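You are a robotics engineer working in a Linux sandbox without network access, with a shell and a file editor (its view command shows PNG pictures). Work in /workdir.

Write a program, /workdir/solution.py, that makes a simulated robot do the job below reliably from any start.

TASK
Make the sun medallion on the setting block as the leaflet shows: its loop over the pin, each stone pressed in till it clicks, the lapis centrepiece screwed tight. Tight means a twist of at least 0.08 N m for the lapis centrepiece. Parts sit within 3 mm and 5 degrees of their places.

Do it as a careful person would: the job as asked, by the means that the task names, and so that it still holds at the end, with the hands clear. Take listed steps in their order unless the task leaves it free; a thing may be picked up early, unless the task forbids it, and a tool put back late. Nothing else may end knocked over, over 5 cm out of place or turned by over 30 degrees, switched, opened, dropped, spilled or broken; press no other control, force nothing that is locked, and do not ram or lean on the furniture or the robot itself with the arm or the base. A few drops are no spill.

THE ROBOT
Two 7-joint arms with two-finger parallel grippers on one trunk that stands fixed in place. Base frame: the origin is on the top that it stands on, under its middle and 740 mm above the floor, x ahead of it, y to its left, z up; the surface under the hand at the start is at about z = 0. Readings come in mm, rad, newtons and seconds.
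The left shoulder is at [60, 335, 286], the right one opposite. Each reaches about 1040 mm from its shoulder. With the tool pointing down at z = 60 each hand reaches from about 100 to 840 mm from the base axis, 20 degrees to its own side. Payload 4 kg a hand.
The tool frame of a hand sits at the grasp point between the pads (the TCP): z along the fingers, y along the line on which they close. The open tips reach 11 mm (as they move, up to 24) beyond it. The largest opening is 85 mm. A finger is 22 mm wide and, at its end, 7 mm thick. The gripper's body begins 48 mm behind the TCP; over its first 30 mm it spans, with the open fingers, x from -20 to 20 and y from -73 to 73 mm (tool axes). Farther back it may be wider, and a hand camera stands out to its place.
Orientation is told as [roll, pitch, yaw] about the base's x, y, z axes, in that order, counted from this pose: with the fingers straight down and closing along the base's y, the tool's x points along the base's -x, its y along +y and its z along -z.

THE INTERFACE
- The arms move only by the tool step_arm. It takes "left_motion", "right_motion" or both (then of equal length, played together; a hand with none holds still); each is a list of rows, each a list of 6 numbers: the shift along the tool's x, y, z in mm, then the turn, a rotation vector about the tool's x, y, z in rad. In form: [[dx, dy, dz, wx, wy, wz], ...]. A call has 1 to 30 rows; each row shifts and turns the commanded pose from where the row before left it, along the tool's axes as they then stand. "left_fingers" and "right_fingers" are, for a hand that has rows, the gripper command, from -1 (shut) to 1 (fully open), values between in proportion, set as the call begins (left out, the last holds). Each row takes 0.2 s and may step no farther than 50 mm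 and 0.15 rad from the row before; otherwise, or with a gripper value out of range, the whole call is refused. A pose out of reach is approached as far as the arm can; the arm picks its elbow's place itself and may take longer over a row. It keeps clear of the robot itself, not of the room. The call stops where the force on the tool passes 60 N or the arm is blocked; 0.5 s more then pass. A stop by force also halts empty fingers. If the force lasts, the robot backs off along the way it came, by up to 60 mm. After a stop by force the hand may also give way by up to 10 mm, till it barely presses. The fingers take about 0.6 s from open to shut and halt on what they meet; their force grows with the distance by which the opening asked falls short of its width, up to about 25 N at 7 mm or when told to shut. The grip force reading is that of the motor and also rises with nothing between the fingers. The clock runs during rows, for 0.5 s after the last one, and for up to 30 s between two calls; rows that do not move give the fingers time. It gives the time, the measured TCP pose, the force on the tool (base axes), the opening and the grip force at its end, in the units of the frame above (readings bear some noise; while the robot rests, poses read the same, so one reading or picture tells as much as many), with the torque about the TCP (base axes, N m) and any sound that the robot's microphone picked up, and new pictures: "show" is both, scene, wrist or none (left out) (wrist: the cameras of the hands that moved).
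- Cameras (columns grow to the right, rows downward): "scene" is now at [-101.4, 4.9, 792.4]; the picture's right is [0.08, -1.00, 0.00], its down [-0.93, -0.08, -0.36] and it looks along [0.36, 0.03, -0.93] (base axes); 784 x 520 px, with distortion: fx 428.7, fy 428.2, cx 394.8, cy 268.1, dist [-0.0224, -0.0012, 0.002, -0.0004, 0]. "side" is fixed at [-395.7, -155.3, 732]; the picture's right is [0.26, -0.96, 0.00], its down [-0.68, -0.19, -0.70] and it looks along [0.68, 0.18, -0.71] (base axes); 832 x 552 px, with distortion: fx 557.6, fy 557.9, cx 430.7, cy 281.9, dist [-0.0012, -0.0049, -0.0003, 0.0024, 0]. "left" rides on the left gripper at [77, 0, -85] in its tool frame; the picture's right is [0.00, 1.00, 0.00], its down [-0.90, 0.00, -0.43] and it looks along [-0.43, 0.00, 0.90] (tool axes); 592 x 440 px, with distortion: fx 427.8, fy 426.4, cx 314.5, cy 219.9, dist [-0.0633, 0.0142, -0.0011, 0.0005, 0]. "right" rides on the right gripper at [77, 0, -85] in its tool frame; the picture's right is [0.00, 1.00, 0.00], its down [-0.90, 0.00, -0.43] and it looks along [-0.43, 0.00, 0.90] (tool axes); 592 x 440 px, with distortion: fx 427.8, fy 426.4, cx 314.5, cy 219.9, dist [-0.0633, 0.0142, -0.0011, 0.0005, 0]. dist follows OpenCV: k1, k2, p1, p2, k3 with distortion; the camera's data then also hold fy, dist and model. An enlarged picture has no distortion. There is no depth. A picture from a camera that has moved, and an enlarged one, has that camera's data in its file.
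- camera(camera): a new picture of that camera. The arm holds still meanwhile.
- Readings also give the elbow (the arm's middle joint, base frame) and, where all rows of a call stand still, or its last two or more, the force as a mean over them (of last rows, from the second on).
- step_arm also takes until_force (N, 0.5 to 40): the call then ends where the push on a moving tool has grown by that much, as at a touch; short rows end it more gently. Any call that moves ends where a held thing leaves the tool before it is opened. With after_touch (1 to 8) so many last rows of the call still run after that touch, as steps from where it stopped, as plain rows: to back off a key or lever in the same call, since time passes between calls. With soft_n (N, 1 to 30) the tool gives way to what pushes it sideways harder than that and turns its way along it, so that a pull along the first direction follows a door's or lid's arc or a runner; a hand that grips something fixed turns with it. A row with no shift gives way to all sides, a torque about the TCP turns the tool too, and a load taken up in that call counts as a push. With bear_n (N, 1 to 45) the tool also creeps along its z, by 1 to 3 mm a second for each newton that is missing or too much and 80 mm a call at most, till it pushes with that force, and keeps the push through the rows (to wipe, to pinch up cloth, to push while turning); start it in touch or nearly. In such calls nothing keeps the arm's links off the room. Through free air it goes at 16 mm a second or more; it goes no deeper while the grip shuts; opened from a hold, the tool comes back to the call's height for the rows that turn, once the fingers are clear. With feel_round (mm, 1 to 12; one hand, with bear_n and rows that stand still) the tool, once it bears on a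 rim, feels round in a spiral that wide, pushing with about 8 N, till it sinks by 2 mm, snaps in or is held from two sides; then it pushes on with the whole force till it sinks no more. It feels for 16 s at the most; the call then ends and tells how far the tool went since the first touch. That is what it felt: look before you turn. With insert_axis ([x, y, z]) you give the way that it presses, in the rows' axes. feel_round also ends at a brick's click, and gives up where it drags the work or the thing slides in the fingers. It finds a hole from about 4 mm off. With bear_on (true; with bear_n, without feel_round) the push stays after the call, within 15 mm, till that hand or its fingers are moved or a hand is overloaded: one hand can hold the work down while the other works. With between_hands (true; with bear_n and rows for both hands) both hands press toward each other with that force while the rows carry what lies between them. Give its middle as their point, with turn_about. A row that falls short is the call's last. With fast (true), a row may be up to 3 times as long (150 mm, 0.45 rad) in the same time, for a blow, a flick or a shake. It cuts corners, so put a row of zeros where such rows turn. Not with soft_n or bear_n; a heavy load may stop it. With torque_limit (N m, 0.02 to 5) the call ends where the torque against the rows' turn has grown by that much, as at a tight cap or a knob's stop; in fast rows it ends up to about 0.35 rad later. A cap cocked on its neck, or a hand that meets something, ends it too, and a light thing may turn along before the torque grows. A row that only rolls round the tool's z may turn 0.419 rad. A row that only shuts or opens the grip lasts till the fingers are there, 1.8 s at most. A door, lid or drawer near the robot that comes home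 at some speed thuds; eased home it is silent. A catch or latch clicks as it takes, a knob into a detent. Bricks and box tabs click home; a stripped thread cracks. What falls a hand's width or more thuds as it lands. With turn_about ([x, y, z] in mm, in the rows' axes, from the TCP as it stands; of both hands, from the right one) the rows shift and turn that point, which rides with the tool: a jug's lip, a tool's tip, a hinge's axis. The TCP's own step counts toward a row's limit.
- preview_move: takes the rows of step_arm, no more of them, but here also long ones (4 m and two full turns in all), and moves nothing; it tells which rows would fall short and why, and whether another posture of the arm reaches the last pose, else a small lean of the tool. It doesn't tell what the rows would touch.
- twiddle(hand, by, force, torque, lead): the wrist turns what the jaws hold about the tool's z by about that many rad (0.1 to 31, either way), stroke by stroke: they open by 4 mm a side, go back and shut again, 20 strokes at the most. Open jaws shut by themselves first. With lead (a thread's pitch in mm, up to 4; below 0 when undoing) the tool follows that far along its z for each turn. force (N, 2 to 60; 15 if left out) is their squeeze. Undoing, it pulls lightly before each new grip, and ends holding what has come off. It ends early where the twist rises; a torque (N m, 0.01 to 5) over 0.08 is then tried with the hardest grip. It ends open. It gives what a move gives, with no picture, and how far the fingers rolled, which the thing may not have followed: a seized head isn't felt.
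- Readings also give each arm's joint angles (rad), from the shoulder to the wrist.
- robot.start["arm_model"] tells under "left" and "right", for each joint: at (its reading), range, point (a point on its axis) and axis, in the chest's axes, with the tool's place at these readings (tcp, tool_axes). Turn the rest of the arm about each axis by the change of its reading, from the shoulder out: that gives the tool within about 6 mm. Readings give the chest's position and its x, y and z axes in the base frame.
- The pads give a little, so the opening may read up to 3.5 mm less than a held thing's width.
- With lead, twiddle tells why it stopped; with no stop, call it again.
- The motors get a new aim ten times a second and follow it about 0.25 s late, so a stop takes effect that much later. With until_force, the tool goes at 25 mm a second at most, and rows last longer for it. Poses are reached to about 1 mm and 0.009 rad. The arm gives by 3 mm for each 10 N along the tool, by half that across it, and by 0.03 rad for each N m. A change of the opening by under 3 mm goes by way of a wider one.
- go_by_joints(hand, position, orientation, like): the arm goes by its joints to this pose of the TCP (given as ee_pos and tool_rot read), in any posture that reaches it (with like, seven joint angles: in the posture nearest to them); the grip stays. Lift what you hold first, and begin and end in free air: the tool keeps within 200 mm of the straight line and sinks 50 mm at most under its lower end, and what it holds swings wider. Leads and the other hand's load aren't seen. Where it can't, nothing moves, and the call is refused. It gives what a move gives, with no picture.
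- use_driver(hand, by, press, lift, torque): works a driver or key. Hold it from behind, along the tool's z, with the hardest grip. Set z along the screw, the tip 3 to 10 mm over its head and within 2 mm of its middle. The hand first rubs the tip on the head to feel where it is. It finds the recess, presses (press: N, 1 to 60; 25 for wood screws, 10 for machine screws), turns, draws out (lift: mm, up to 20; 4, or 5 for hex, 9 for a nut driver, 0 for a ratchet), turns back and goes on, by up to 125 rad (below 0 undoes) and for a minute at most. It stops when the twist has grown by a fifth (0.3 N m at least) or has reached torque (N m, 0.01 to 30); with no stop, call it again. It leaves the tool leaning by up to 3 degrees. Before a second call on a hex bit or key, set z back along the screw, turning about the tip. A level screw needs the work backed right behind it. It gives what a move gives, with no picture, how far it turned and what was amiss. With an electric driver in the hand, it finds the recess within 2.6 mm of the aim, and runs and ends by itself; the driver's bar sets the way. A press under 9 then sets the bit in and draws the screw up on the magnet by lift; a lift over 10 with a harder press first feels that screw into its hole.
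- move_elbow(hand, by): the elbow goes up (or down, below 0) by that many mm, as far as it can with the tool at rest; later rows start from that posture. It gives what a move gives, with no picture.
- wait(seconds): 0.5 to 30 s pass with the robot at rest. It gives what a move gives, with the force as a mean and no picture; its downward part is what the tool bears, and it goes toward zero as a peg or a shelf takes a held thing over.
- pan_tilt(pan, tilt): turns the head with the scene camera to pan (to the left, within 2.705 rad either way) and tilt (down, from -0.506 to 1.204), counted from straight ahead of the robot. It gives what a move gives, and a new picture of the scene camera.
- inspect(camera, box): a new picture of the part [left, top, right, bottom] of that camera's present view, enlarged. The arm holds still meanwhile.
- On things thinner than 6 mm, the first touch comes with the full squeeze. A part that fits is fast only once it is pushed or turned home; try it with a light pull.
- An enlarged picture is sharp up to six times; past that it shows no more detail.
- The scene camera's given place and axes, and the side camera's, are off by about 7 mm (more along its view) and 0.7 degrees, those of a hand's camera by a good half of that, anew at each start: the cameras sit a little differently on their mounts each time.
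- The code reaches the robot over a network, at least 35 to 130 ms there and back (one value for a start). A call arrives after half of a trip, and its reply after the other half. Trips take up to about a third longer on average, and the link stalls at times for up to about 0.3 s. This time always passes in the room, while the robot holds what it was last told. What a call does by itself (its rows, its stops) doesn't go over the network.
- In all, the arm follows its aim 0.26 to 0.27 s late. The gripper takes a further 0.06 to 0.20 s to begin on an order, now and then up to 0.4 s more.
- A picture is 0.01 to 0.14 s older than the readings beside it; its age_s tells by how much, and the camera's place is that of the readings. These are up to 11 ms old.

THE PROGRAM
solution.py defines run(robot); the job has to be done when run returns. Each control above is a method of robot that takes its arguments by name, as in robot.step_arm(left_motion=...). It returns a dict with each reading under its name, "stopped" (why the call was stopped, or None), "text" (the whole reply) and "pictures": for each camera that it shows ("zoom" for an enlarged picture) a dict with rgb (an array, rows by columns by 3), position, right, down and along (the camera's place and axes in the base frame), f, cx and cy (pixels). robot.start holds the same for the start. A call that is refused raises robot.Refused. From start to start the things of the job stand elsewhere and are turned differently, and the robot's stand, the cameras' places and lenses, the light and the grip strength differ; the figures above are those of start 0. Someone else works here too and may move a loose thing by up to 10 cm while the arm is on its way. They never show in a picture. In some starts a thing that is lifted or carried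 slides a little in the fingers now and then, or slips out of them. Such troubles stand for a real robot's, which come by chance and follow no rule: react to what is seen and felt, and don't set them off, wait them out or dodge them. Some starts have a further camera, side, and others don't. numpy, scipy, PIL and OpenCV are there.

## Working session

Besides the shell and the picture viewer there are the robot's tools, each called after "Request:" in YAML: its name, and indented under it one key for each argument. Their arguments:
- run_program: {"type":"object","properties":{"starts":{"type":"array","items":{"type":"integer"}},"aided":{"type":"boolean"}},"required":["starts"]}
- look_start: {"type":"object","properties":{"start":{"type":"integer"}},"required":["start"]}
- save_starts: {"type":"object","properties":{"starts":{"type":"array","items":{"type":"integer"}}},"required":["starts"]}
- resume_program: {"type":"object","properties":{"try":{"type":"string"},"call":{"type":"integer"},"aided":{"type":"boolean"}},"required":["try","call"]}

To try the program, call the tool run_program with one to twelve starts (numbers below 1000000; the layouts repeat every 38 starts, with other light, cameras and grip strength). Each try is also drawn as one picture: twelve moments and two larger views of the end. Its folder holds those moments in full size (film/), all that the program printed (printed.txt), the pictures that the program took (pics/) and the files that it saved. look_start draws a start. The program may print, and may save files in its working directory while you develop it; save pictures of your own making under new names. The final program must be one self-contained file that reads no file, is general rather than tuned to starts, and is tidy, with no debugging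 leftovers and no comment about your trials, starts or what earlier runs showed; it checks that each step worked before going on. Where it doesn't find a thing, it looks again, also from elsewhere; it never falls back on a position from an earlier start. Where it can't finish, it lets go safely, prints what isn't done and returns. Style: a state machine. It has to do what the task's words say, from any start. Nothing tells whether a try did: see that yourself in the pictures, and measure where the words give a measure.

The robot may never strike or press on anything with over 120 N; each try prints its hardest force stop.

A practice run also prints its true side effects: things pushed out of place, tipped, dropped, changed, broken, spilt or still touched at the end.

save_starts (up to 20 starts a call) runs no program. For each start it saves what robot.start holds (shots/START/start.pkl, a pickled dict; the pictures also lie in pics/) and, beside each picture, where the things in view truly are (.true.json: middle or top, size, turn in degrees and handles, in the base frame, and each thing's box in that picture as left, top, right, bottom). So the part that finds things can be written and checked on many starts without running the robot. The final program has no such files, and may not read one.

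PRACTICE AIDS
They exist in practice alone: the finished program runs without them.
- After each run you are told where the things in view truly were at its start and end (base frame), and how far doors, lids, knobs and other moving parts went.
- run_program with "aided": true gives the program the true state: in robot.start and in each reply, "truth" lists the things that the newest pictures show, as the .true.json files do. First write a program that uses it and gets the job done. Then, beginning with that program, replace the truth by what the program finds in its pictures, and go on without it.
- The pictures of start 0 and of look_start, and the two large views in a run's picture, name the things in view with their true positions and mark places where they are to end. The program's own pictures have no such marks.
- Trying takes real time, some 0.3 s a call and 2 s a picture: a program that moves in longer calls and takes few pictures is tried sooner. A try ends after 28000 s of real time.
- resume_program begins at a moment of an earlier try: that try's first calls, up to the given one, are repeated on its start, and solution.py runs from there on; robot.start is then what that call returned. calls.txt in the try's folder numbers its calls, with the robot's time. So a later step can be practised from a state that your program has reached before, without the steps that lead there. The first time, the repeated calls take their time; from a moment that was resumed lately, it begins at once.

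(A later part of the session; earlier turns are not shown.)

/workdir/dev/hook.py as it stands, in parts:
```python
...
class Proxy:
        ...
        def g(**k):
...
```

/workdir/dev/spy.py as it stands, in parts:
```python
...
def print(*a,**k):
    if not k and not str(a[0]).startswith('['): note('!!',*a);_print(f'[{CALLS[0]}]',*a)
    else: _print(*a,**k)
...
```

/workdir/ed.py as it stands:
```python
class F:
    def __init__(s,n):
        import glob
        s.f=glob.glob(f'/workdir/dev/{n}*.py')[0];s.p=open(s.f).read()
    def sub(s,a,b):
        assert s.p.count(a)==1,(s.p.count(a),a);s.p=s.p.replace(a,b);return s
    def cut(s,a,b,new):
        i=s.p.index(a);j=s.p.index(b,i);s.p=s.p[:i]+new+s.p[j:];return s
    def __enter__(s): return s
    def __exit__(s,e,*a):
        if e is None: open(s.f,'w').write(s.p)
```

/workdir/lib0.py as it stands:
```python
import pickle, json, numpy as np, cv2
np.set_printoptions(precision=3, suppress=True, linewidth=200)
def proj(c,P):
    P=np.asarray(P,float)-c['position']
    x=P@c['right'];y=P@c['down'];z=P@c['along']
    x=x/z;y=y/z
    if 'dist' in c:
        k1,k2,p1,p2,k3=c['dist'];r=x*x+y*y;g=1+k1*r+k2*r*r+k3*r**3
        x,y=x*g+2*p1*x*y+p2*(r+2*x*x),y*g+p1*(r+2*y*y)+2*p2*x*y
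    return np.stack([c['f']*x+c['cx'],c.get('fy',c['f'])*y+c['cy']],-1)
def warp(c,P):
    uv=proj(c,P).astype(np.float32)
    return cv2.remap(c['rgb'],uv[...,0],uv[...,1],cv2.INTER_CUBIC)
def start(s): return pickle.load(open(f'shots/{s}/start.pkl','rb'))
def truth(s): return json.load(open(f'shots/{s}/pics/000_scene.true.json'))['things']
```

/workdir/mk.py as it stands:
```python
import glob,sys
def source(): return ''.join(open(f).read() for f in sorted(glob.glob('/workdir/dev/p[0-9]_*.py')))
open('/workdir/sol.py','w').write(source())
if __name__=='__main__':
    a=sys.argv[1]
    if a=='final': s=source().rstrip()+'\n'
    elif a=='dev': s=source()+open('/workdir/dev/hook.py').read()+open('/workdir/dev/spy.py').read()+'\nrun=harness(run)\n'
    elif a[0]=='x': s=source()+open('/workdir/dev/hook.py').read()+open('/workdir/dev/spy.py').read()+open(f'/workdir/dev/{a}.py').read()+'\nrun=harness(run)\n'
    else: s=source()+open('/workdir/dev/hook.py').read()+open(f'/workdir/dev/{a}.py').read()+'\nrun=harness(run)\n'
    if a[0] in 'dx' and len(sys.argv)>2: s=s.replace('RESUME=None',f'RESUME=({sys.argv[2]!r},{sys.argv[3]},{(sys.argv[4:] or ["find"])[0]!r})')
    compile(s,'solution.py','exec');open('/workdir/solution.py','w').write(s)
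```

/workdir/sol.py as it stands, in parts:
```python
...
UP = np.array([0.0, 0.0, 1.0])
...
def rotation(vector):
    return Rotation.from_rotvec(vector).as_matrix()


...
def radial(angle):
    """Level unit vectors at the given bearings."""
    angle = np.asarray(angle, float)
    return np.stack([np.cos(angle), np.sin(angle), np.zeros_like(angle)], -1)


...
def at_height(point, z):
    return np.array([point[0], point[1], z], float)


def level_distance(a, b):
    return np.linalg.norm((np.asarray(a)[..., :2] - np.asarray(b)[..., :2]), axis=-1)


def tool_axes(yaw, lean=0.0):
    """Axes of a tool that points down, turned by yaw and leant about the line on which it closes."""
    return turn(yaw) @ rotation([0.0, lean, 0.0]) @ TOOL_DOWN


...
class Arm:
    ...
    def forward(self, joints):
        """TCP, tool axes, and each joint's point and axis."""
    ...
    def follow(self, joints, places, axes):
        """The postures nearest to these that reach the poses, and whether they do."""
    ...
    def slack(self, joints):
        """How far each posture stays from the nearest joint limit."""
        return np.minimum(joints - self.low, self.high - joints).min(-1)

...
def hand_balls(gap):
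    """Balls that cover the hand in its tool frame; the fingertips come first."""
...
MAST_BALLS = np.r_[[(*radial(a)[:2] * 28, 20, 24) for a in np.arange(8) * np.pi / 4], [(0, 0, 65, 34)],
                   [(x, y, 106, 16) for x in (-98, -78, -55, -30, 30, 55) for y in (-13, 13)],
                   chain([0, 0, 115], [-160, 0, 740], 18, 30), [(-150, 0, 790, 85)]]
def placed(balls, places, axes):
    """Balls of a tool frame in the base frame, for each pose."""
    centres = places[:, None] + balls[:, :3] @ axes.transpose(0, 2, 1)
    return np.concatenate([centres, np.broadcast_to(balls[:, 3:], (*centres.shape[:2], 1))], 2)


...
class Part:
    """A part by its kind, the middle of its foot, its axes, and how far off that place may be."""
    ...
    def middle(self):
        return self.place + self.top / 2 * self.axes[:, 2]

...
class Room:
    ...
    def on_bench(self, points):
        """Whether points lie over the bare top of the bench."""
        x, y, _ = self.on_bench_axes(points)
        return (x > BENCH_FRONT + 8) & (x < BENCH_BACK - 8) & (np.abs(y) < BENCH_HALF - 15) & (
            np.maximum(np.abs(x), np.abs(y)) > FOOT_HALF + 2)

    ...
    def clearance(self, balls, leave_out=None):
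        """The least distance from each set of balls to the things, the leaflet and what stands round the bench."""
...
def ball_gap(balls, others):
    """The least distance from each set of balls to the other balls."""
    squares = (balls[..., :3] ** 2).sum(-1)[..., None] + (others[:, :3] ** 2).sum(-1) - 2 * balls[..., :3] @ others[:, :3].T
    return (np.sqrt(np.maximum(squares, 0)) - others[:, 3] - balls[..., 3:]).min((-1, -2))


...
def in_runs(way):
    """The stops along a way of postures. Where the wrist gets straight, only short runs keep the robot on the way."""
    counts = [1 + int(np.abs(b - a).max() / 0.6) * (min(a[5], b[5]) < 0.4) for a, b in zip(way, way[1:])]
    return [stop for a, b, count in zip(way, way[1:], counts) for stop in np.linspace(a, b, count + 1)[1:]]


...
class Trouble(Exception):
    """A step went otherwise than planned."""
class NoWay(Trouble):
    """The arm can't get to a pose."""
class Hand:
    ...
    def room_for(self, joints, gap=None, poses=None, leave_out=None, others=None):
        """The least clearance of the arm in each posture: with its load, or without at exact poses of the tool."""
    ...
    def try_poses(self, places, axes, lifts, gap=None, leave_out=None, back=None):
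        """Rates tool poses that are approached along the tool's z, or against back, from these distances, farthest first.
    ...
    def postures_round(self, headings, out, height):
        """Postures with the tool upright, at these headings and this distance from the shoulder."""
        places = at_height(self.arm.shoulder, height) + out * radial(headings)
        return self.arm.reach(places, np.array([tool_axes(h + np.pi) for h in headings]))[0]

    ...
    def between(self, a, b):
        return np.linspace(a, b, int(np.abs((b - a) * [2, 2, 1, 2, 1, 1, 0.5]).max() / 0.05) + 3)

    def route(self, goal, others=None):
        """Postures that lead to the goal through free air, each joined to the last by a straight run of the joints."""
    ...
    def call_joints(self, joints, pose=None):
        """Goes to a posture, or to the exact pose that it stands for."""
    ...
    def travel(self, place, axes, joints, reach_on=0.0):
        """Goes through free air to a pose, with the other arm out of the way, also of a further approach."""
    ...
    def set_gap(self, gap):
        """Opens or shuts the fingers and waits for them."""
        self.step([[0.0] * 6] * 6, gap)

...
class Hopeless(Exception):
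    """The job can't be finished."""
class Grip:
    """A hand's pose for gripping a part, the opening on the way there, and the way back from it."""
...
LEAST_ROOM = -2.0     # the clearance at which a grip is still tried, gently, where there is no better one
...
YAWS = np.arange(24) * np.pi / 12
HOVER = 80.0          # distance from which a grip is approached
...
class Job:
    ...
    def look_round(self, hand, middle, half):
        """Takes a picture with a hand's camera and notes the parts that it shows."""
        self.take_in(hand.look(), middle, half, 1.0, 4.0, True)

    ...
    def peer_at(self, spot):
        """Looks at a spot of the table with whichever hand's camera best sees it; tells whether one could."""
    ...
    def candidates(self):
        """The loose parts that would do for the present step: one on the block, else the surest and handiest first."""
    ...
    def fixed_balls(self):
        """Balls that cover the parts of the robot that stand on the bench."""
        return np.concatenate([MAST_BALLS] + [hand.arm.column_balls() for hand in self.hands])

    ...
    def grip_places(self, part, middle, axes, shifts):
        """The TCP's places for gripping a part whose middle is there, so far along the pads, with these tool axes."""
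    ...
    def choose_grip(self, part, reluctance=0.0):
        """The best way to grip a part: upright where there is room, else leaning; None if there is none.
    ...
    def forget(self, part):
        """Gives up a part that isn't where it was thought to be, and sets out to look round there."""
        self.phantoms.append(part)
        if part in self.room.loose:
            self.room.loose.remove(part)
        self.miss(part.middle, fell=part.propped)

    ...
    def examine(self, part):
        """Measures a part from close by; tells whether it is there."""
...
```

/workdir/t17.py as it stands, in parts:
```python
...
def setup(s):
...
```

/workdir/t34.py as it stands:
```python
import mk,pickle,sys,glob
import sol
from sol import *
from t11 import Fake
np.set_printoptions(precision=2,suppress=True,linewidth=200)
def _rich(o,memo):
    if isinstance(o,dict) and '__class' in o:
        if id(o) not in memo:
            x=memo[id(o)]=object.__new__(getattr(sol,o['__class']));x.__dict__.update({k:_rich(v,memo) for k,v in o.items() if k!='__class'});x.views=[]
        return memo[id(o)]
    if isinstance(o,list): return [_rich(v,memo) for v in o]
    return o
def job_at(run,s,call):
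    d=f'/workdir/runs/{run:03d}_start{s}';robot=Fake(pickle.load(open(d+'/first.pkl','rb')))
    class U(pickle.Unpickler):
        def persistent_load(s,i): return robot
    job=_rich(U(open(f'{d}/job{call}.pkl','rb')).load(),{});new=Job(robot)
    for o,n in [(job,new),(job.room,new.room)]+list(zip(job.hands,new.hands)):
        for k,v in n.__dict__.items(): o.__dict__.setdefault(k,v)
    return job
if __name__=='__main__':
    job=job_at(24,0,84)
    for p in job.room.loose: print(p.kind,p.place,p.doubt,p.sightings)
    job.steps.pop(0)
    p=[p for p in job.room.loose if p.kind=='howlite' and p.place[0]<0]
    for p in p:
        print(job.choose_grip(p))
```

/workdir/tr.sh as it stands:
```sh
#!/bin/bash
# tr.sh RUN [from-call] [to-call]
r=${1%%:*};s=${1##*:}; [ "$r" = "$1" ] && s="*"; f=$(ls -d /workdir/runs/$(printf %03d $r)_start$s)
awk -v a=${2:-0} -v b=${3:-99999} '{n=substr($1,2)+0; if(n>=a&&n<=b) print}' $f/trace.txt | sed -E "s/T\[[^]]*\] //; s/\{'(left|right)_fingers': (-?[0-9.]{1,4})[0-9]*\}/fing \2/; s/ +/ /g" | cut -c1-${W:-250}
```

```bash
cd /workdir && python3 - <<'E'
from ed import F
with F('p5') as f:
    f.cut('''    def route(self, goal, others=None):''','''    def call_joints(''','''    def route(self, goal, others=None):
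        """Postures that lead to the goal through free air, each joined to the last by a straight run of the joints."""
        ends = np.array([self.joints, goal])
        for need in np.unique(np.minimum([5.0, 14.0], self.room_for(ends, others=others).min() - 2.5))[::-1]:
            way = self.way_between(ends, need, others)
            if way is not None:
                return in_runs(way)
        raise NoWay(f"the {self.name} arm finds no free way")

    def stops_for(self, ends):
        """Postures that a way may lead through: near its ends, round the shoulder, and where the arm has just been."""
        tcp, axes, _, _ = self.arm.forward(ends)
        shifts = [60 * UP, 150 * UP, 260 * UP, -70 * axes[:, :, 2], *(70 * radial(YAWS[::4]) + 30 * UP)]
        stops = [self.arm.follow(ends, tcp + shift, axes)[0] for shift in shifts]
        headings = -self.arm.side * np.linspace(-0.6, 2.9, 11)
        stops += [self.postures_round(headings, *shape) for shape in ((130, 440), (210, 260), (300, 180), (380, 330))]
        stops = np.concatenate(stops + [np.reshape(self.visited, (-1, 7))])
        return np.concatenate([np.c_[stops[:, :6], np.full(len(stops), roll)] for roll in ends[:, 6]])

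    def way_between(self, ends, need, others):
        """A way of postures from one end to the other that keeps this clearance; None if none is found."""
        def free(a, b):
            way = self.between(a, b)
            tcp = self.arm.forward(way)[0]
            return tcp[:, 2].min() > min(tcp[0, 2], tcp[-1, 2]) - 25 and self.room_for(way, others=others).min() > need

        if free(*ends):
            return ends
        stops = self.stops_for(ends)
        nodes = np.r_[ends, stops[(self.arm.slack(stops) > 0.05) & (self.room_for(stops, others=others) > need + 4)]]
        costs = np.abs(nodes[:, None] - nodes).max(-1) + 0.3 * np.abs(nodes[:, None] - nodes)[..., :6].sum(-1) + 0.4
        untried, blocked = np.ones_like(costs), np.zeros(len(nodes))
        for _ in range(400):
            # The more runs from a stop were found blocked, the later its other runs are tried.
            before = dijkstra(costs + 0.25 * (blocked[:, None] + blocked) * untried, indices=1, return_predecessors=True)[1]
            if before[0] < 0:
                break
            path = [0]
            while path[-1] != 1:
                path.append(before[path[-1]])
            for a, b in zip(path, path[1:]):
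                if untried[a, b] and not free(nodes[a], nodes[b]):
                    costs[a, b] = costs[b, a] = np.inf
                    blocked[[a, b]] += 1
                    break
                untried[a, b] = untried[b, a] = 0
            else:
                return nodes[path]
        return None

''')
E
python3 t59.py | tail -12; cat > t61.py <<'E'
from t34 import *
job=job_at(41,97,87);room=job.room
part=job.candidates()[0];part.place=np.array([95.,12,0]);print(room.block,part.place)
for roll in(0,0.2,0.35,0.5):
  for spare in (6,3):
    ways=[(y,l,s,r) for y in np.arange(48)*np.pi/24 for l in np.arange(-8,9)*0.1 for s in(-9,-5,0,5,9) for r in {roll,-roll}]
    axes=np.array([tool_axes(y,l)@rotation([r,0,0]) for y,l,s,r in ways]);sh=np.array(ways)[:,2]
    places=job.grip_places(part,part.middle,axes,sh)+12*abs(roll)*UP
    # hand only
    shape=hand_balls(16+spare);best=np.full(len(ways),500.)
    for lift in(0,25,50,80):
        B=placed(shape,places-lift*axes[:,:,2],axes)
        best=np.minimum(best,np.minimum(room.clearance(B,part),ball_gap(B,MAST_BALLS)-4))
    o=np.argsort(-best)[:3];print(roll,spare,[(np.round(ways[i],2),round(best[i],1)) for i in o])
E
python3 t61.py
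```

```text
[2.37 0.8  0.1  1.51 0.21 1.27 0.49] 25.692523006785606
[2.32 0.68 0.09 1.67 0.17 1.09 0.54] 19.19520400684371
[ 2.63 -0.18  0.07  2.18  0.02  1.15 -0.21] 16.553198583425008
[ 1.94 -0.19  0.07  2.18  0.02  1.14 -0.22] 17.861821160530496
[ 1.51  0.17  0.02  1.59 -0.01  1.38 -0.2 ] 16.400789771765012
goal [152.06 -20.11 107.8 ] [1.5  0.72 0.07 1.65 0.14 1.25 0.3 ] [32.38]
[[ 2.37  0.8   0.1   1.51  0.21  1.27  0.3 ]
 [ 2.49  0.72  0.07  1.54  0.17  1.33  0.3 ]
 [ 2.92  0.17  0.02  1.6  -0.    1.38  0.3 ]
 [ 2.05 -0.43  0.09  1.74  0.04  1.83  0.3 ]
 [ 1.5   0.72  0.07  1.65  0.14  1.25  0.3 ]]
1.7191791534423828
[185.17  15.08  46.  ] [95. 12.  0.]
0 6 [(array([ 5.11, -0.7 , -9.  ,  0.  ]), np.float64(2.5)), (array([1.96, 0.7 , 9.  , 0.  ]), np.float64(2.5)), (array([ 3.14, -0.2 ,  9.  ,  0.  ]), np.float64(2.2))]
0 3 [(array([ 5.11, -0.7 , -9.  ,  0.  ]), np.float64(3.2)), (array([1.96, 0.7 , 9.  , 0.  ]), np.float64(3.2)), (array([ 5.11, -0.8 , -9.  ,  0.  ]), np.float64(2.3))]
0.2 6 [(array([ 3.14, -0.2 ,  9.  , -0.2 ]), np.float64(4.6)), (array([ 3.27, -0.2 ,  9.  ,  0.2 ]), np.float64(4.6)), (array([ 5.37, -0.8 , -9.  ,  0.2 ]), np.float64(3.0))]
0.2 3 [(array([ 3.27, -0.2 ,  9.  ,  0.2 ]), np.float64(4.5)), (array([ 3.14, -0.2 ,  9.  , -0.2 ]), np.float64(4.2)), (array([ 5.37, -0.8 , -9.  ,  0.2 ]), np.float64(3.8))]
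0.35 6 [(array([ 2.36,  0.8 ,  9.  , -0.35]), np.float64(6.2)), (array([ 5.5 , -0.8 , -9.  ,  0.35]), np.float64(6.2)), (array([ 3.27, -0.2 ,  9.  ,  0.35]), np.float64(5.7))]
0.35 3 [(array([ 5.5 , -0.8 , -9.  ,  0.35]), np.float64(7.1)), (array([ 2.36,  0.8 ,  9.  , -0.35]), np.float64(7.1)), (array([ 5.5 , -0.7 , -9.  ,  0.35]), np.float64(5.5))]
0.5 6 [(array([ 3.4, -0.2,  9. , -0.5]), np.float64(6.7)), (array([ 2.49,  0.8 ,  9.  , -0.5 ]), np.float64(6.6)), (array([ 5.63, -0.8 , -9.  ,  0.5 ]), np.float64(6.6))]
0.5 3 [(array([ 5.63, -0.8 , -9.  ,  0.5 ]), np.float64(7.5)), (array([ 2.49,  0.8 ,  9.  , -0.5 ]), np.float64(7.5)), (array([ 3.4, -0.2,  9. , -0.5]), np.float64(6.4))]
```

```bash
cd /workdir && cat > t62.py <<'E'
from t34 import *
job=job_at(41,97,87);room=job.room
part=job.candidates()[0];part.place=np.array([95.,12,0])
for hand in job.hands:
  for S in (6,8,9):
    ways=[(y,l,s) for y in np.arange(48)*np.pi/24 for l in np.arange(-8,10)*0.1 for s in(-S,S)]
    axes=np.array([tool_axes(y,l) for y,l,s in ways]);sh=np.array(ways)[:,2]
    places=job.grip_places(part,part.middle,axes,sh);back=-axes[:,:,2]
    q,c=hand.try_poses(places,axes,[80,50,25,0],22,part,back)
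    sight = np.minimum(*[hand.sight(part, places + lift * back, axes) for lift in (HOVER, 20)])
    high = places[:, 2] + 24 * axes[:, 2, 2] + sh * axes[:, 2, 0] - part.middle[2]
    o=np.argsort(-c)[:6];print(hand.name,S,[(list(np.round(ways[i],2).tolist()),float(round(c[i],1)),float(round(sight[i],1)),float(round(high[i],1))) for i in o])
    o=np.argsort(-np.minimum(c,sight))[:3];print('   seen',[(list(np.round(ways[i],2).tolist()),float(round(c[i],1)),float(round(sight[i],1))) for i in o])
E
python3 t62.py
```

```text
left 6 [([3.14, -0.2, 6.0], 0.9, -5.6, -2.1), ([3.27, -0.2, 6.0], -0.5, -5.6, -2.1), ([3.01, -0.2, 6.0], -2.1, -5.6, -2.1), ([0.0, 0.3, -6.0], -3.3, -4.0, -2.1), ([3.14, -0.3, 6.0], -3.3, -8.9, -2.1), ([3.4, -0.2, 6.0], -3.6, -5.6, -2.1)]
   seen [([0.0, 0.3, -6.0], -3.3, -4.0), ([0.13, 0.3, -6.0], -4.8, -2.8), ([3.27, -0.2, 6.0], -0.5, -5.6)]
left 8 [([3.14, -0.2, 8.0], 2.9, -5.5, -2.1), ([3.27, -0.2, 8.0], 1.4, -5.5, -2.1), ([3.01, -0.2, 8.0], -0.1, -5.5, -2.1), ([3.14, -0.3, 8.0], -1.3, -8.7, -2.1), ([0.0, 0.3, -8.0], -1.4, -4.8, -2.1), ([3.4, -0.2, 8.0], -1.6, -5.5, -2.1)]
   seen [([0.13, 0.3, -8.0], -2.8, -3.6), ([6.15, 0.3, -8.0], -4.5, -4.3), ([0.0, 0.3, -8.0], -1.4, -4.8)]
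left 9 [([3.14, -0.2, 9.0], 2.2, -5.4, -2.1), ([3.27, -0.2, 9.0], 2.0, -5.4, -2.1), ([3.01, -0.2, 9.0], 0.9, -5.4, -2.1), ([3.14, -0.3, 9.0], -0.4, -8.6, -2.1), ([3.4, -0.2, 9.0], -0.6, -5.4, -2.1), ([0.0, 0.3, -9.0], -0.9, -5.2, -2.1)]
   seen [([0.13, 0.3, -9.0], -1.9, -3.9), ([0.0, 0.4, -9.0], -4.6, 4.9), ([6.15, 0.3, -9.0], -3.5, -4.6)]
right 6 [([3.14, -0.2, 6.0], 0.9, -5.6, -2.1), ([3.27, -0.2, 6.0], -0.5, -5.6, -2.1), ([3.01, -0.2, 6.0], -2.1, -5.6, -2.1), ([1.96, 0.6, 6.0], -2.8, 19.1, 3.6), ([5.11, -0.6, -6.0], -2.9, 29.4, 3.6), ([3.14, -0.3, 6.0], -3.3, -8.9, -2.1)]
   seen [([1.96, 0.6, 6.0], -2.8, 19.1), ([5.11, -0.6, -6.0], -2.9, 29.4), ([5.11, -0.5, -6.0], -3.9, 28.1)]
right 8 [([3.14, -0.2, 8.0], 2.9, -5.5, -2.1), ([3.27, -0.2, 8.0], 1.4, -5.5, -2.1), ([3.01, -0.2, 8.0], -0.1, -5.5, -2.1), ([3.14, -0.3, 8.0], -1.3, -8.7, -2.1), ([0.0, 0.3, -8.0], -1.4, -4.8, -2.1), ([3.4, -0.2, 8.0], -1.6, -5.5, -2.1)]
   seen [([1.96, 0.5, 8.0], -2.9, 18.2), ([5.11, -0.5, -8.0], -2.9, 28.2), ([0.13, 0.3, -8.0], -2.8, -3.6)]
right 9 [([3.14, -0.2, 9.0], 2.2, -5.4, -2.1), ([3.27, -0.2, 9.0], 2.0, -5.4, -2.1), ([3.01, -0.2, 9.0], 0.9, -5.4, -2.1), ([3.14, -0.3, 9.0], -0.4, -8.6, -2.1), ([3.4, -0.2, 9.0], -0.6, -5.4, -2.1), ([0.0, 0.3, -9.0], -0.9, -5.2, -2.1)]
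   seen [([5.11, -0.5, -9.0], -2.3, 28.2), ([1.96, 0.5, 9.0], -2.3, 18.3), ([0.13, 0.3, -9.0], -1.9, -3.9)]
```

```bash
cd /workdir && python3 - <<'E'
from ed import F
with F('p6') as f:
    f.sub('''    """A hand's pose for gripping a part, the opening on the way there, and the way back from it."""

    def __init__(self, hand, place, axes, joints, gap, back):
        self.hand, self.place, self.axes, self.joints, self.gap, self.back = hand, place, axes, joints, gap, back
''','''    """A hand's pose for gripping a part, the opening on the way there, and the way back from it."""

    def __init__(self, hand, place, axes, joints, gap, back, blind):
        self.hand, self.place, self.axes, self.joints, self.gap, self.back = hand, place, axes, joints, gap, back
        self.blind = blind   # whether something hides the part from the hand's camera on that way
''')
    f.sub('''(0.35, 0, 10, 3.0), (0.35, 6, 8, 2.0), (0.5, 5, 8, 2.0), (0.62, 5, 6, 0.5), (0.62, 8, 6, 0.5))''',
          '''(0.35, 0, 10, 3.0), (0.35, 6, 8, 2.0), (0.5, 5, 8, 2.0), (0.62, 5, 6, 0.5), (0.62, 8, 6, 0.5),
               (0.12, 8, 6, 0.5), (0.25, 8, 6, 0.5), (0.4, 8, 6, 0.5))''')
    f.sub('''                for i in np.flatnonzero((room > LEAST_ROOM) & (sight > 0) & (high < 2)):
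                    grip = Grip(hand, places[i], axes[i], joints[i], gap, back[i])
''','''                for i in np.flatnonzero((room > LEAST_ROOM) & ((sight > 0) | (not flat)) & (high < 2)):
                    grip = Grip(hand, places[i], axes[i], joints[i], gap, back[i], sight[i] <= 0)
''')
    f.sub('''                    tight.append((min(room[i], sight[i] - 2, 4.0) + 0.7 * stays[i] - 10 * failures - 3 * shallow, grip))
''','''                    ease = min(room[i], 4.0) - 5 if grip.blind else min(room[i], sight[i] - 2, 4.0)
                    tight.append((ease + 0.7 * stays[i] - 10 * failures - 3 * shallow, grip))
''')
    f.cut('''    def approach(self):''','''    def examine(self, part):''','''    def confirm(self, part, seen):
        """Keeps a part that was just seen or that a close look finds, else gives it up; tells whether it is kept."""
        if not (seen or part.kind != "plate" and self.examine(part)):
            self.forget(part)
        elif part not in self.room.loose:
            self.room.loose.append(part)
        return part in self.room.loose

    def approach(self):
        """Brings a hand over the part and looks, till the part lies where the hand is aimed."""
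        part = self.candidates()[0]
        self.trips += 1
        if self.trips > 45:
            raise Hopeless(f"the {part.kind} can't be brought to its place")
        grip, flat = self.choose_grip(part), part.kind == "plate"
        for looks in range(5):
            if (grip is None or grip.blind) and not part.propped and self.peer_at(part.place):
                if not self.confirm(part, flat):
                    return self.find
                grip = self.choose_grip(part)
            if grip is None:
                self.forget(part)
                raise Trouble(f"there is no room to grip the {part.kind}")
            self.hand = hand = grip.hand
            before, sightings = part.middle, part.sightings
            if abs(hand.gap - grip.gap) > 8:
                hand.set_gap(grip.gap)
            hand.travel(grip.place + HOVER * grip.back, grip.axes, grip.joints, HOVER)
            if not (part.propped or grip.blind):
                part.doubt = max(part.doubt, 4.0)
                self.look_round(hand, part.middle, 130)
                if not self.confirm(part, part.doubt < 2 if flat else part.sightings > sightings):
                    return self.find
            axes, grip = grip.axes, grip if grip.blind else self.choose_grip(part, float(looks))
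            if grip and grip.hand is hand and np.allclose(grip.axes, axes) and level_distance(part.middle, before) < 20:
                self.part, self.grip = part, grip
                return self.grasp
        raise Trouble(f"the {part.kind} gives no steady aim")

''')
    f.sub('''        if not self.examine(part):
            self.forget(part)
            raise Trouble(f"the {part.kind} isn't where it was")''','''        if not (grip.blind or self.examine(part)):
            self.forget(part)
            raise Trouble(f"the {part.kind} isn't where it was")''')
E
cat > t63.py <<'E'
from t17 import *
rng=np.random.default_rng(5)
for s in [[21,0],[35,17]][int(sys.argv[1])]:
    job=setup(s);room=job.room
    pl=room.loose.pop();pl.place=room.block;room.plate=pl;room.loose=[]
    for kind in('howlite','lapis'):
        job.steps=[(kind,67.5)];p=Part(kind,None,4.)
        P=np.c_[rng.uniform(-200,480,6000),rng.uniform(-420,420,6000),np.full(6000,p.radius)]
        B=np.c_[P,np.full(len(P),p.radius)][:,None]
        room.loose=[];c=np.minimum(room.clearance(B),ball_gap(B,job.fixed_balls()))
        ok=(c>1)&room.on_bench(P)&((room.leaflet.foot-P)@room.leaflet.back>15)
        near=ok&(c<30);out=[];n=26;bl=0;t0=time.time()
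        for q in P[near][:n]:
            p.place=at_height(q,0);room.loose=[p];g=job.choose_grip(p)
            if g is None: out.append(f'{q[:2].round()}'+('B' if level_distance(q,room.block)<110 else 'M' if np.hypot(*q[:2])<110 else 'A' if abs(abs(q[1])-335)<110 and abs(q[0]-60)<110 else 'L'))
            else: bl+=g.blind
        print(s,kind,'near share %.2f'%(near.sum()/ok.sum()),'blind',bl,'none',len(out),'of',n,*out,'%.0fs'%(time.time()-t0),flush=True)
E
python3 mk.py dev;(python3 t63.py 0 > /tmp/a0 & sleep 3; python3 t63.py 1 > /tmp/a1; wait); cat /tmp/a0 /tmp/a1
```

```text
21 howlite near share 0.19 blind 0 none 6 of 26 [ 97. 399.]A [  75. -406.]A [ 38. 414.]A [-70. -12.]M [  20. -384.]A [-54. -32.]M 20s
21 lapis near share 0.21 blind 1 none 3 of 26 [  53. -415.]A [ 70. 398.]A [  -6. -369.]A 9s
0 howlite near share 0.15 blind 0 none 3 of 26 [ -15. -372.]A [ 99. 377.]A [ 11. 380.]A 18s
0 lapis near share 0.18 blind 0 none 1 of 26 [  -8. -356.]A 10s
35 howlite near share 0.16 blind 0 none 3 of 26 [ 97. 399.]A [-70. -12.]M [-54. -32.]M 20s
35 lapis near share 0.17 blind 0 none 3 of 26 [ 70. 398.]A [  -6. -369.]A [ -23. -360.]A 14s
17 howlite near share 0.17 blind 1 none 3 of 26 [ 99. 377.]A [ 11. 380.]A [  57. -416.]A 17s
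17 lapis near share 0.19 blind 0 none 1 of 26 [  -8. -356.]A 14s
```

```bash
cd /workdir && grep -c REFUSED runs/041_start97/trace.txt runs/041_start76/trace.txt; sed -n 86,88p runs/041_start97/calls.txt; python3 mk.py dev
```

```text
runs/041_start97/trace.txt:0
runs/041_start76/trace.txt:6
86 181.5 s go_by_joints
87 181.5 s camera
88 184.2 s go_by_joints
```

Request:
run_program:
  starts: [97,76]

```text
start 97: the program ran to its end; ended at 585 s after 245 calls; force stops 0; side effects: none; picture: runs/042_start97/film.png
truly, at the start (base frame, mm): brass sun plate middle [104.0, 193.0, 10.0], turned 179.0 degrees; carnelian stone middle [139.0, -136.0, 7.0], turned -177.0 degrees; carnelian stone middle [216.0, -92.0, 7.0], turned 35.0 degrees; howlite stone middle [-75.0, -202.0, 7.0], turned -111.0 degrees; howlite stone middle [91.0, -43.0, 7.0], turned -138.0 degrees; turquoise stone middle [226.0, -137.0, 7.0], turned -61.0 degrees; turquoise stone middle [239.0, -293.0, 7.0], turned 73.0 degrees; amethyst stone middle [186.0, -212.0, 7.0], turned -22.0 degrees; amethyst stone middle [202.0, 115.0, 7.0], turned 32.0 degrees; lapis centrepiece middle [-65.0, 64.0, 10.0], turned 24.0 degrees; leaflet middle [380.0, 14.0, 133.0], turned -87.0 degrees
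truly, at the end (base frame, mm): brass sun plate middle [185.0, 16.0, 56.0], turned -91.0 degrees; carnelian stone middle [219.0, 29.0, 56.0], turned -133.0 degrees; carnelian stone middle [218.0, 1.0, 56.0], turned 34.0 degrees; howlite stone middle [198.0, -18.0, 56.0], turned -59.0 degrees; howlite stone middle [200.0, 49.0, 56.0], turned -87.0 degrees; turquoise stone middle [172.0, 50.0, 56.0], turned -62.0 degrees; turquoise stone middle [170.0, -18.0, 56.0], turned 12.0 degrees; amethyst stone middle [151.0, 2.0, 56.0], turned -8.0 degrees; amethyst stone middle [152.0, 30.0, 56.0], turned 23.0 degrees; lapis centrepiece middle [185.0, 16.0, 69.0], turned 65.0 degrees
[41] Setback: the right hand didn't get there: stopped in row 2 (right hand): the held thing left the tool; the commanded pose is now the measured one
[244] The medallion is finished.
[245] calls 245 pics 51 sim 584.6 real 462 cpu 25

start 76: the program ran to its end; ended at 727 s after 326 calls; force stops 0; side effects: none; picture: runs/042_start76/film.png
truly, at the start (base frame, mm): brass sun plate middle [306.0, 257.0, 10.0], turned -35.0 degrees; carnelian stone middle [164.0, 55.0, 7.0], turned 174.0 degrees; carnelian stone middle [139.0, -226.0, 7.0], turned 55.0 degrees; howlite stone middle [-111.0, -10.0, 7.0], turned -24.0 degrees; howlite stone middle [345.0, 89.0, 7.0], turned 174.0 degrees; turquoise stone middle [154.0, -279.0, 7.0], turned -158.0 degrees; turquoise stone middle [214.0, -47.0, 7.0], turned -6.0 degrees; amethyst stone middle [137.0, -68.0, 7.0], turned 160.0 degrees; amethyst stone middle [241.0, -76.0, 7.0], turned 67.0 degrees; lapis centrepiece middle [102.0, 171.0, 10.0], turned -88.0 degrees; leaflet middle [419.0, -133.0, 133.0], turned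 -134.0 degrees
truly, at the end (base frame, mm): brass sun plate middle [284.0, 21.0, 56.0], turned -135.0 degrees; carnelian stone middle [318.0, 7.0, 56.0], turned -172.0 degrees; carnelian stone middle [298.0, -12.0, 56.0], turned 25.0 degrees; howlite stone middle [270.0, -12.0, 56.0], turned 112.0 degrees; howlite stone middle [318.0, 35.0, 56.0], turned 169.0 degrees; turquoise stone middle [250.0, 8.0, 56.0], turned 144.0 degrees; turquoise stone middle [298.0, 55.0, 56.0], turned -66.0 degrees; amethyst stone middle [270.0, 55.0, 56.0], turned -111.0 degrees; amethyst stone middle [251.0, 36.0, 56.0], turned 89.0 degrees; lapis centrepiece middle [284.0, 21.0, 69.0], turned -118.0 degrees
[90] Setback: the left arm was stopped: stopped (left hand): the held thing left the tool; the commanded pose is now the measured one
[121] Setback: the howlite left the fingers
[244] Setback: the left arm can't go there: it found no way there; nothing moved
[325] The medallion is finished.
[326] calls 326 pics 75 sim 727.3 real 574 cpu 44
```

```bash
cd /workdir && W=150 ./tr.sh 42:97 | grep -n "howlite" | grep "choose_grip\|pose_gem\|== approach\|peer" | head -12; grep -c STRAY runs/04[12]_*/trace.txt | grep -v ":0"; grep -l leant runs/04[12]_*/trace.txt; python3 mk.py dev 041_start97 87 find
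```

```text
175:[100] == approach ('howlite', 67.5)
184:[104] > pose_gem ([ 91.29 -42.44 7.5 ] [0. 0. 1.] 0.855 howlite)
195:[113] == approach ('howlite', 67.5)
204:[117] > pose_gem ([114.26 -93.18 7.5 ] [0. 0. 1.] 0.844 howlite)
222:[128] == approach ('howlite', -67.5)
232:[133] > pose_gem ([ -75.61 -201.86 7.5 ] [0. 0. 1.] 0.868 howlite)
```

Request:
resume_program:
  try: "041_start97"
  call: 87

```text
start 97: the program ran to its end; ended at 674 s after 204 calls; force stops 0; side effects: none; picture: runs/043_start97/film.png
truly, at the start (base frame, mm): brass sun plate middle [104.0, 193.0, 10.0], turned 179.0 degrees; carnelian stone middle [139.0, -136.0, 7.0], turned -177.0 degrees; carnelian stone middle [216.0, -92.0, 7.0], turned 35.0 degrees; howlite stone middle [-75.0, -202.0, 7.0], turned -111.0 degrees; howlite stone middle [91.0, -43.0, 7.0], turned -138.0 degrees; turquoise stone middle [226.0, -137.0, 7.0], turned -61.0 degrees; turquoise stone middle [239.0, -293.0, 7.0], turned 73.0 degrees; amethyst stone middle [186.0, -212.0, 7.0], turned -22.0 degrees; amethyst stone middle [202.0, 115.0, 7.0], turned 32.0 degrees; lapis centrepiece middle [-65.0, 64.0, 10.0], turned 24.0 degrees; leaflet middle [380.0, 14.0, 133.0], turned -87.0 degrees
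truly, at the end (base frame, mm): brass sun plate middle [185.0, 15.0, 56.0], turned -91.0 degrees; carnelian stone middle [218.0, 29.0, 56.0], turned -132.0 degrees; carnelian stone middle [218.0, 1.0, 56.0], turned 35.0 degrees; howlite stone middle [198.0, -19.0, 56.0], turned 69.0 degrees; howlite stone middle [199.0, 49.0, 56.0], turned -165.0 degrees; turquoise stone middle [171.0, 49.0, 56.0], turned -61.0 degrees; turquoise stone middle [170.0, -18.0, 56.0], turned 12.0 degrees; amethyst stone middle [150.0, 2.0, 56.0], turned 37.0 degrees; amethyst stone middle [151.0, 30.0, 56.0], turned 24.0 degrees; lapis centrepiece middle [184.0, 15.0, 69.0], turned 61.0 degrees
[127] Setback: the left arm was stopped: stopped (left hand): the held thing left the tool; the commanded pose is now the measured one
[290] The medallion is finished.
[291] calls 291 pics 37 sim 673.6 real 398 cpu 32
```

```bash
cd /workdir && W=150 ./tr.sh 43:97 87 102 | grep -v "pic "; echo; W=170 ./tr.sh 41:84 102 112 | grep -v "pic "; echo;  W=170 ./tr.sh 41:93 29 52 | grep -v "pic \|step_"
```

```text
[87] == approach ('howlite', 67.5)
[87] > choose_grip left [93.84 13.47 30.09] [ 0. -11.46 180. ] gap 24.0
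[87] == peer_at ('howlite', 67.5) [94.94 13.47 0. ]
[88] go_by l t185.2 p[95.1, -0.8, 159.1] r[-0.004, 0.004, 1.573] F[0.5, 0.2, 0.6] g25.6/0.1 q7 0.117 
[89] > find_gems ((howlite [95.46 12.95 0. ]))
[90] > pose_gem ([95.46 12.37 7.5 ] [0. 0. 1.] 0.801 howlite)
[90] > choose_grip left [94.37 12.37 30.09] [ 0. -11.46 180. ] gap 24.0
[91] go_by l t192.3 p[219.9, 0.6, 109.4] r[0.003, -0.004, 3.119] F[0.0, -0.2, 0.3] g25.6/0.1 q7 -1.063 
[92] go_by l t193.7 p[109.6, 12.4, 108.3] r[0.004, -0.194, 3.14] F[0.7, 0.5, -0.1] g25.6/0.1 q7 -1.065 
[92] == grasp ('howlite', 67.5)
[93] step_ l t195.4 p[98.5, 12.4, 49.4] r[0.002, -0.197, 3.142] F[0.2, -0.4, 0.5] g23.9/0.2 q7 -1.037 fing -0.43 
[94] step_ l t198.2 p[94.0, 12.0, 30.3] r[0.002, -0.197, 3.142] F[-0.7, -0.9, -0.5] g23.9/0.1 q7 -1.03 {'until_force': 4.0} 
[95] step_ l t200.4 p[94.1, 12.0, 30.2] r[0.002, -0.197, 3.142] F[-0.2, -0.1, -1.2] g16.0/19.9 q7 -1.03 fing -1.0 
[96] step_ l t202.2 p[110.5, 12.0, 109.2] r[0.004, -0.197, 3.14] F[0.3, -0.5, 0.7] g16.0/20.7 q7 -1.059 
[96] == put_down ('howlite', 67.5)
[97] go_by l t204.6 p[76.4, -93.7, 110.4] r[-0.002, -0.199, 2.658] F[0.8, 0.0, -0.3] g16.0/21.0 q7 -0.86 
[98] step_ l t206.1 p[75.9, -92.5, 41.9] r[-0.002, -0.201, 2.66] F[0.8, 1.2, -0.7] g16.0/21.2 q7 -0.836 
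[99] step_ l t208.3 p[75.8, -92.5, 30.2] r[-0.002, -0.199, 2.66] F[0.1, 0.8, 0.1] g16.0/20.4 q7 -0.833 {'until_force': 3.0} stopped in row 8 (left han
[100] step_ l t210.3 p[75.9, -93.0, 30.3] r[-0.002, -0.199, 2.66] F[0.1, 0.2, -0.5] g26.7/0.0 q7 -0.833 fing -0.36 
[101] step_ l t211.9 p[77.2, -93.9, 110.2] r[0.0, -0.199, 2.66] F[-0.6, 0.2, -1.3] g26.7/0.1 q7 -0.862 
[101] == approach ('howlite', 67.5)
[101] > choose_grip left [ 77.18 -92.7 29.38] [ 0. 0. 150.] gap 27.0
[102] go_by l t213.2 p[76.8, -92.3, 110.0] r[0.002, 0.0, 2.621] F[-0.5, 0.1, 0.0] g26.7/0.0 q7 -1.018 

[102] > find_gems ((amethyst [332.55 -1.06 0. ]) (amethyst [239.2 61.63 0. ]) (turquoise [284.92 22.18 0. ]) (howlite [212.9 113.33 0. ]))
[102] > choose_grip right [207.7 110.33 29.38] [ 0. 0. 30.] gap 22.0
[103] go_by r t209.4 p[208.0, 110.3, 109.3] r[0.0, -0.004, 0.52] F[-0.3, 0.5, 1.1] g21.4/0.0 q7 2.416 
[104] > find_gems ((amethyst [334.67 2.9 0. ]) (amethyst [239.1 61.86 0. ]) (turquoise [284.55 22.45 0. ]) (howlite [212.5 113.85 0. ]))
[104] > choose_grip right [207.3 110.85 29.38] [ 0. 0. 30.] gap 22.0
[104] == grasp ('howlite', -67.5)
[105] step_ r t211.8 p[207.1, 110.4, 50.4] r[0.0, -0.004, 0.52] F[0.1, -0.3, -0.2] g21.4/0.1 q7 2.398 fing -0.48 
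[106] > pose_gem ([211.92 113.56 7.5 ] [0. 0. 1.] 0.574 howlite)
[107] step_ r t215.4 p[207.0, 110.4, 32.0] r[0.0, -0.004, 0.52] F[-0.6, 0.4, -0.3] g21.4/0.2 q7 2.412 {'until_force': 4.0} stopped in row 11 (right hand): touch 
[107] !! Setback: the fingers met something on the way to the howlite
[107] == recover ('howlite', -67.5)
[108] step_ r t217.8 p[207.1, 111.0, 111.3] r[0.002, -0.004, 0.52] F[1.1, -0.3, 0.8] g21.4/0.0 q7 2.396 
[108] == approach ('howlite', -67.5)
[108] > choose_grip right [207.3 112.32 28.9 ] [ -0. -11.46 15. ] gap 26.0
[109] go_by r t220.6 p[191.6, 108.1, 106.8] r[0.002, -0.201, 0.26] F[0.7, 0.4, -0.2] g21.4/0.1 q7 1.895 
[110] > find_gems ((amethyst [334.15 2.63 0. ]) (amethyst [238.96 61.87 0. ]) (turquoise [284.66 22.53 0. ]) (howlite [212.4 114.39 0. ]))
[110] > choose_grip right [202.1 111.63 27.7 ] [ -0. -11.46 15. ] gap 24.0
[110] == grasp ('howlite', -67.5)
[111] step_ r t223.2 p[196.6, 111.2, 46.9] r[0.002, -0.201, 0.26] F[0.3, 0.1, -0.5] g23.5/0.0 q7 1.864 fing -0.43 
[112] > pose_gem ([211.09 113.08 7.5 ] [0. 0. 1.] 0.369 howlite)

[29] go_by l t70.6 p[258.8, 106.5, 135.2] r[-0.003, 0.0, -1.927] F[-0.2, -0.2, -0.6] g85.1/0.0 q7 -2.03 
[31] > fit_mount ([-0.95 -0.06 -7.74 -0.01 -0. 0. ] [235.65 115.15 46. ] 0.877)
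[31] > find_pins (-0.002 2.751)
[31] > find_gems ((amethyst [173.16 188.75 0. ]) (turquoise [288.1 -11.63 0. ]))
[31] > find_gems ()
[31] > find_gems ((amethyst [172.29 188.85 0. ]) (lapis [ 70.31 239.23 0. ]) (turquoise [287.74 -11.91 0. ]))
[31] > find_gems ((carnelian [131.34 -47.86 0. ]) (amethyst [172.9 188.14 0. ]) (turquoise [287.93 -12.73 0. ]) (howlite [205.04 -88.57 0. ]))
[31] == approach ('plate', None)
[31] > choose_grip right [225.19 374.85 30.18] [ 0. 11.46 -75. ] gap 26.0
[33] go_by l t79.3 p[186.3, 297.9, 439.9] r[0.003, -0.004, -1.499] F[0.4, -0.5, -0.2] g85.1/0.1 q7 -2.023 
[34] go_by l t84.0 p[106.8, 451.3, 439.5] r[-0.003, -0.004, -0.049] F[0.6, -1.0, -1.3] g85.1/0.1 q7 -1.993 
[35] go_by r t88.9 p[224.9, 374.7, 109.0] r[-0.003, 0.202, -1.306] F[-0.1, 0.7, 0.1] g26.0/0.1 q7 0.552 
[36] > find_plate ([217.95 376.47 0. ] -0.367)
[36] > fit_plate ([217.47 376.2 0. ] [ 0. 0. -21.08] 0.906)
[36] > find_loop ([ 0. 0. -21.08] 0.0)
[36] > fit_plate ([217.47 376.2 0. ] [ 0. 0. -21.08] 0.906)
[36] > find_gems ()
[36] == search_plate ('plate', None) [217.95 376.47 10. ]
[38] go_by r t100.3 p[201.4, 329.7, 185.0] r[-0.004, -0.002, 2.396] F[0.4, -0.3, -0.1] g85.5/0.0 q7 -2.096 
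[41] !! Setback: no hand can look from several sides
[41] == recover ('plate', None)
[41] == peer_at ('plate', None) [216.15 375.18 0. ]
[42] go_by r t105.6 p[287.1, 334.1, 136.1] r[0.0, -0.447, 2.618] F[0.5, -0.4, 0.5] g85.5/0.2 q7 -1.566 
[43] > find_plate ([217.65 376.68 0. ] -1.937)
[43] > fit_plate ([216.75 376.51 0. ] [ 0. 0. -111.08] 0.934)
[43] > find_loop ([ 0. 0. -111.08] 0.893)
[43] > fit_plate ([216.75 376.51 0. ] [ 0. 0. -111.08] 0.934)
[43] > find_gems ((lapis [ 66.38 244.4 0. ]) (None [ 80.23 247.44 0. ]))
[43] == approach ('plate', None)
[43] > choose_grip right [220.54 373.59 30.18] [ 0. -11.46 142.5 ] gap 26.0
[45] go_by r t110.5 p[220.6, 374.0, 110.0] r[-0.003, -0.201, 2.486] F[0.1, 0.1, -0.8] g26.0/0.2 q7 -1.909 
[46] > find_plate ([217.75 376.51 0. ] -1.937)
[46] > fit_plate ([216.96 376.51 0. ] [ 0. 0. -111.13] 0.907)
[46] > find_loop ([ 0. 0. -111.13] 1.237)
[46] > fit_plate ([216.96 376.51 0. ] [ 0. 0. -111.13] 0.907)
[46] > find_gems ()
[46] > choose_grip right [220.75 373.6 30.18] [ 0. -11.46 142.5 ] gap 26.0
[46] == grasp ('plate', None)
[48] > fit_plate ([217.14 376.57 0. ] [ 0. 0. -111.16] 0.871)
[52] == lay_plate ('plate', None)
```

```bash
cd /workdir && python3 mk.py dev
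```

```text
(no output)
```

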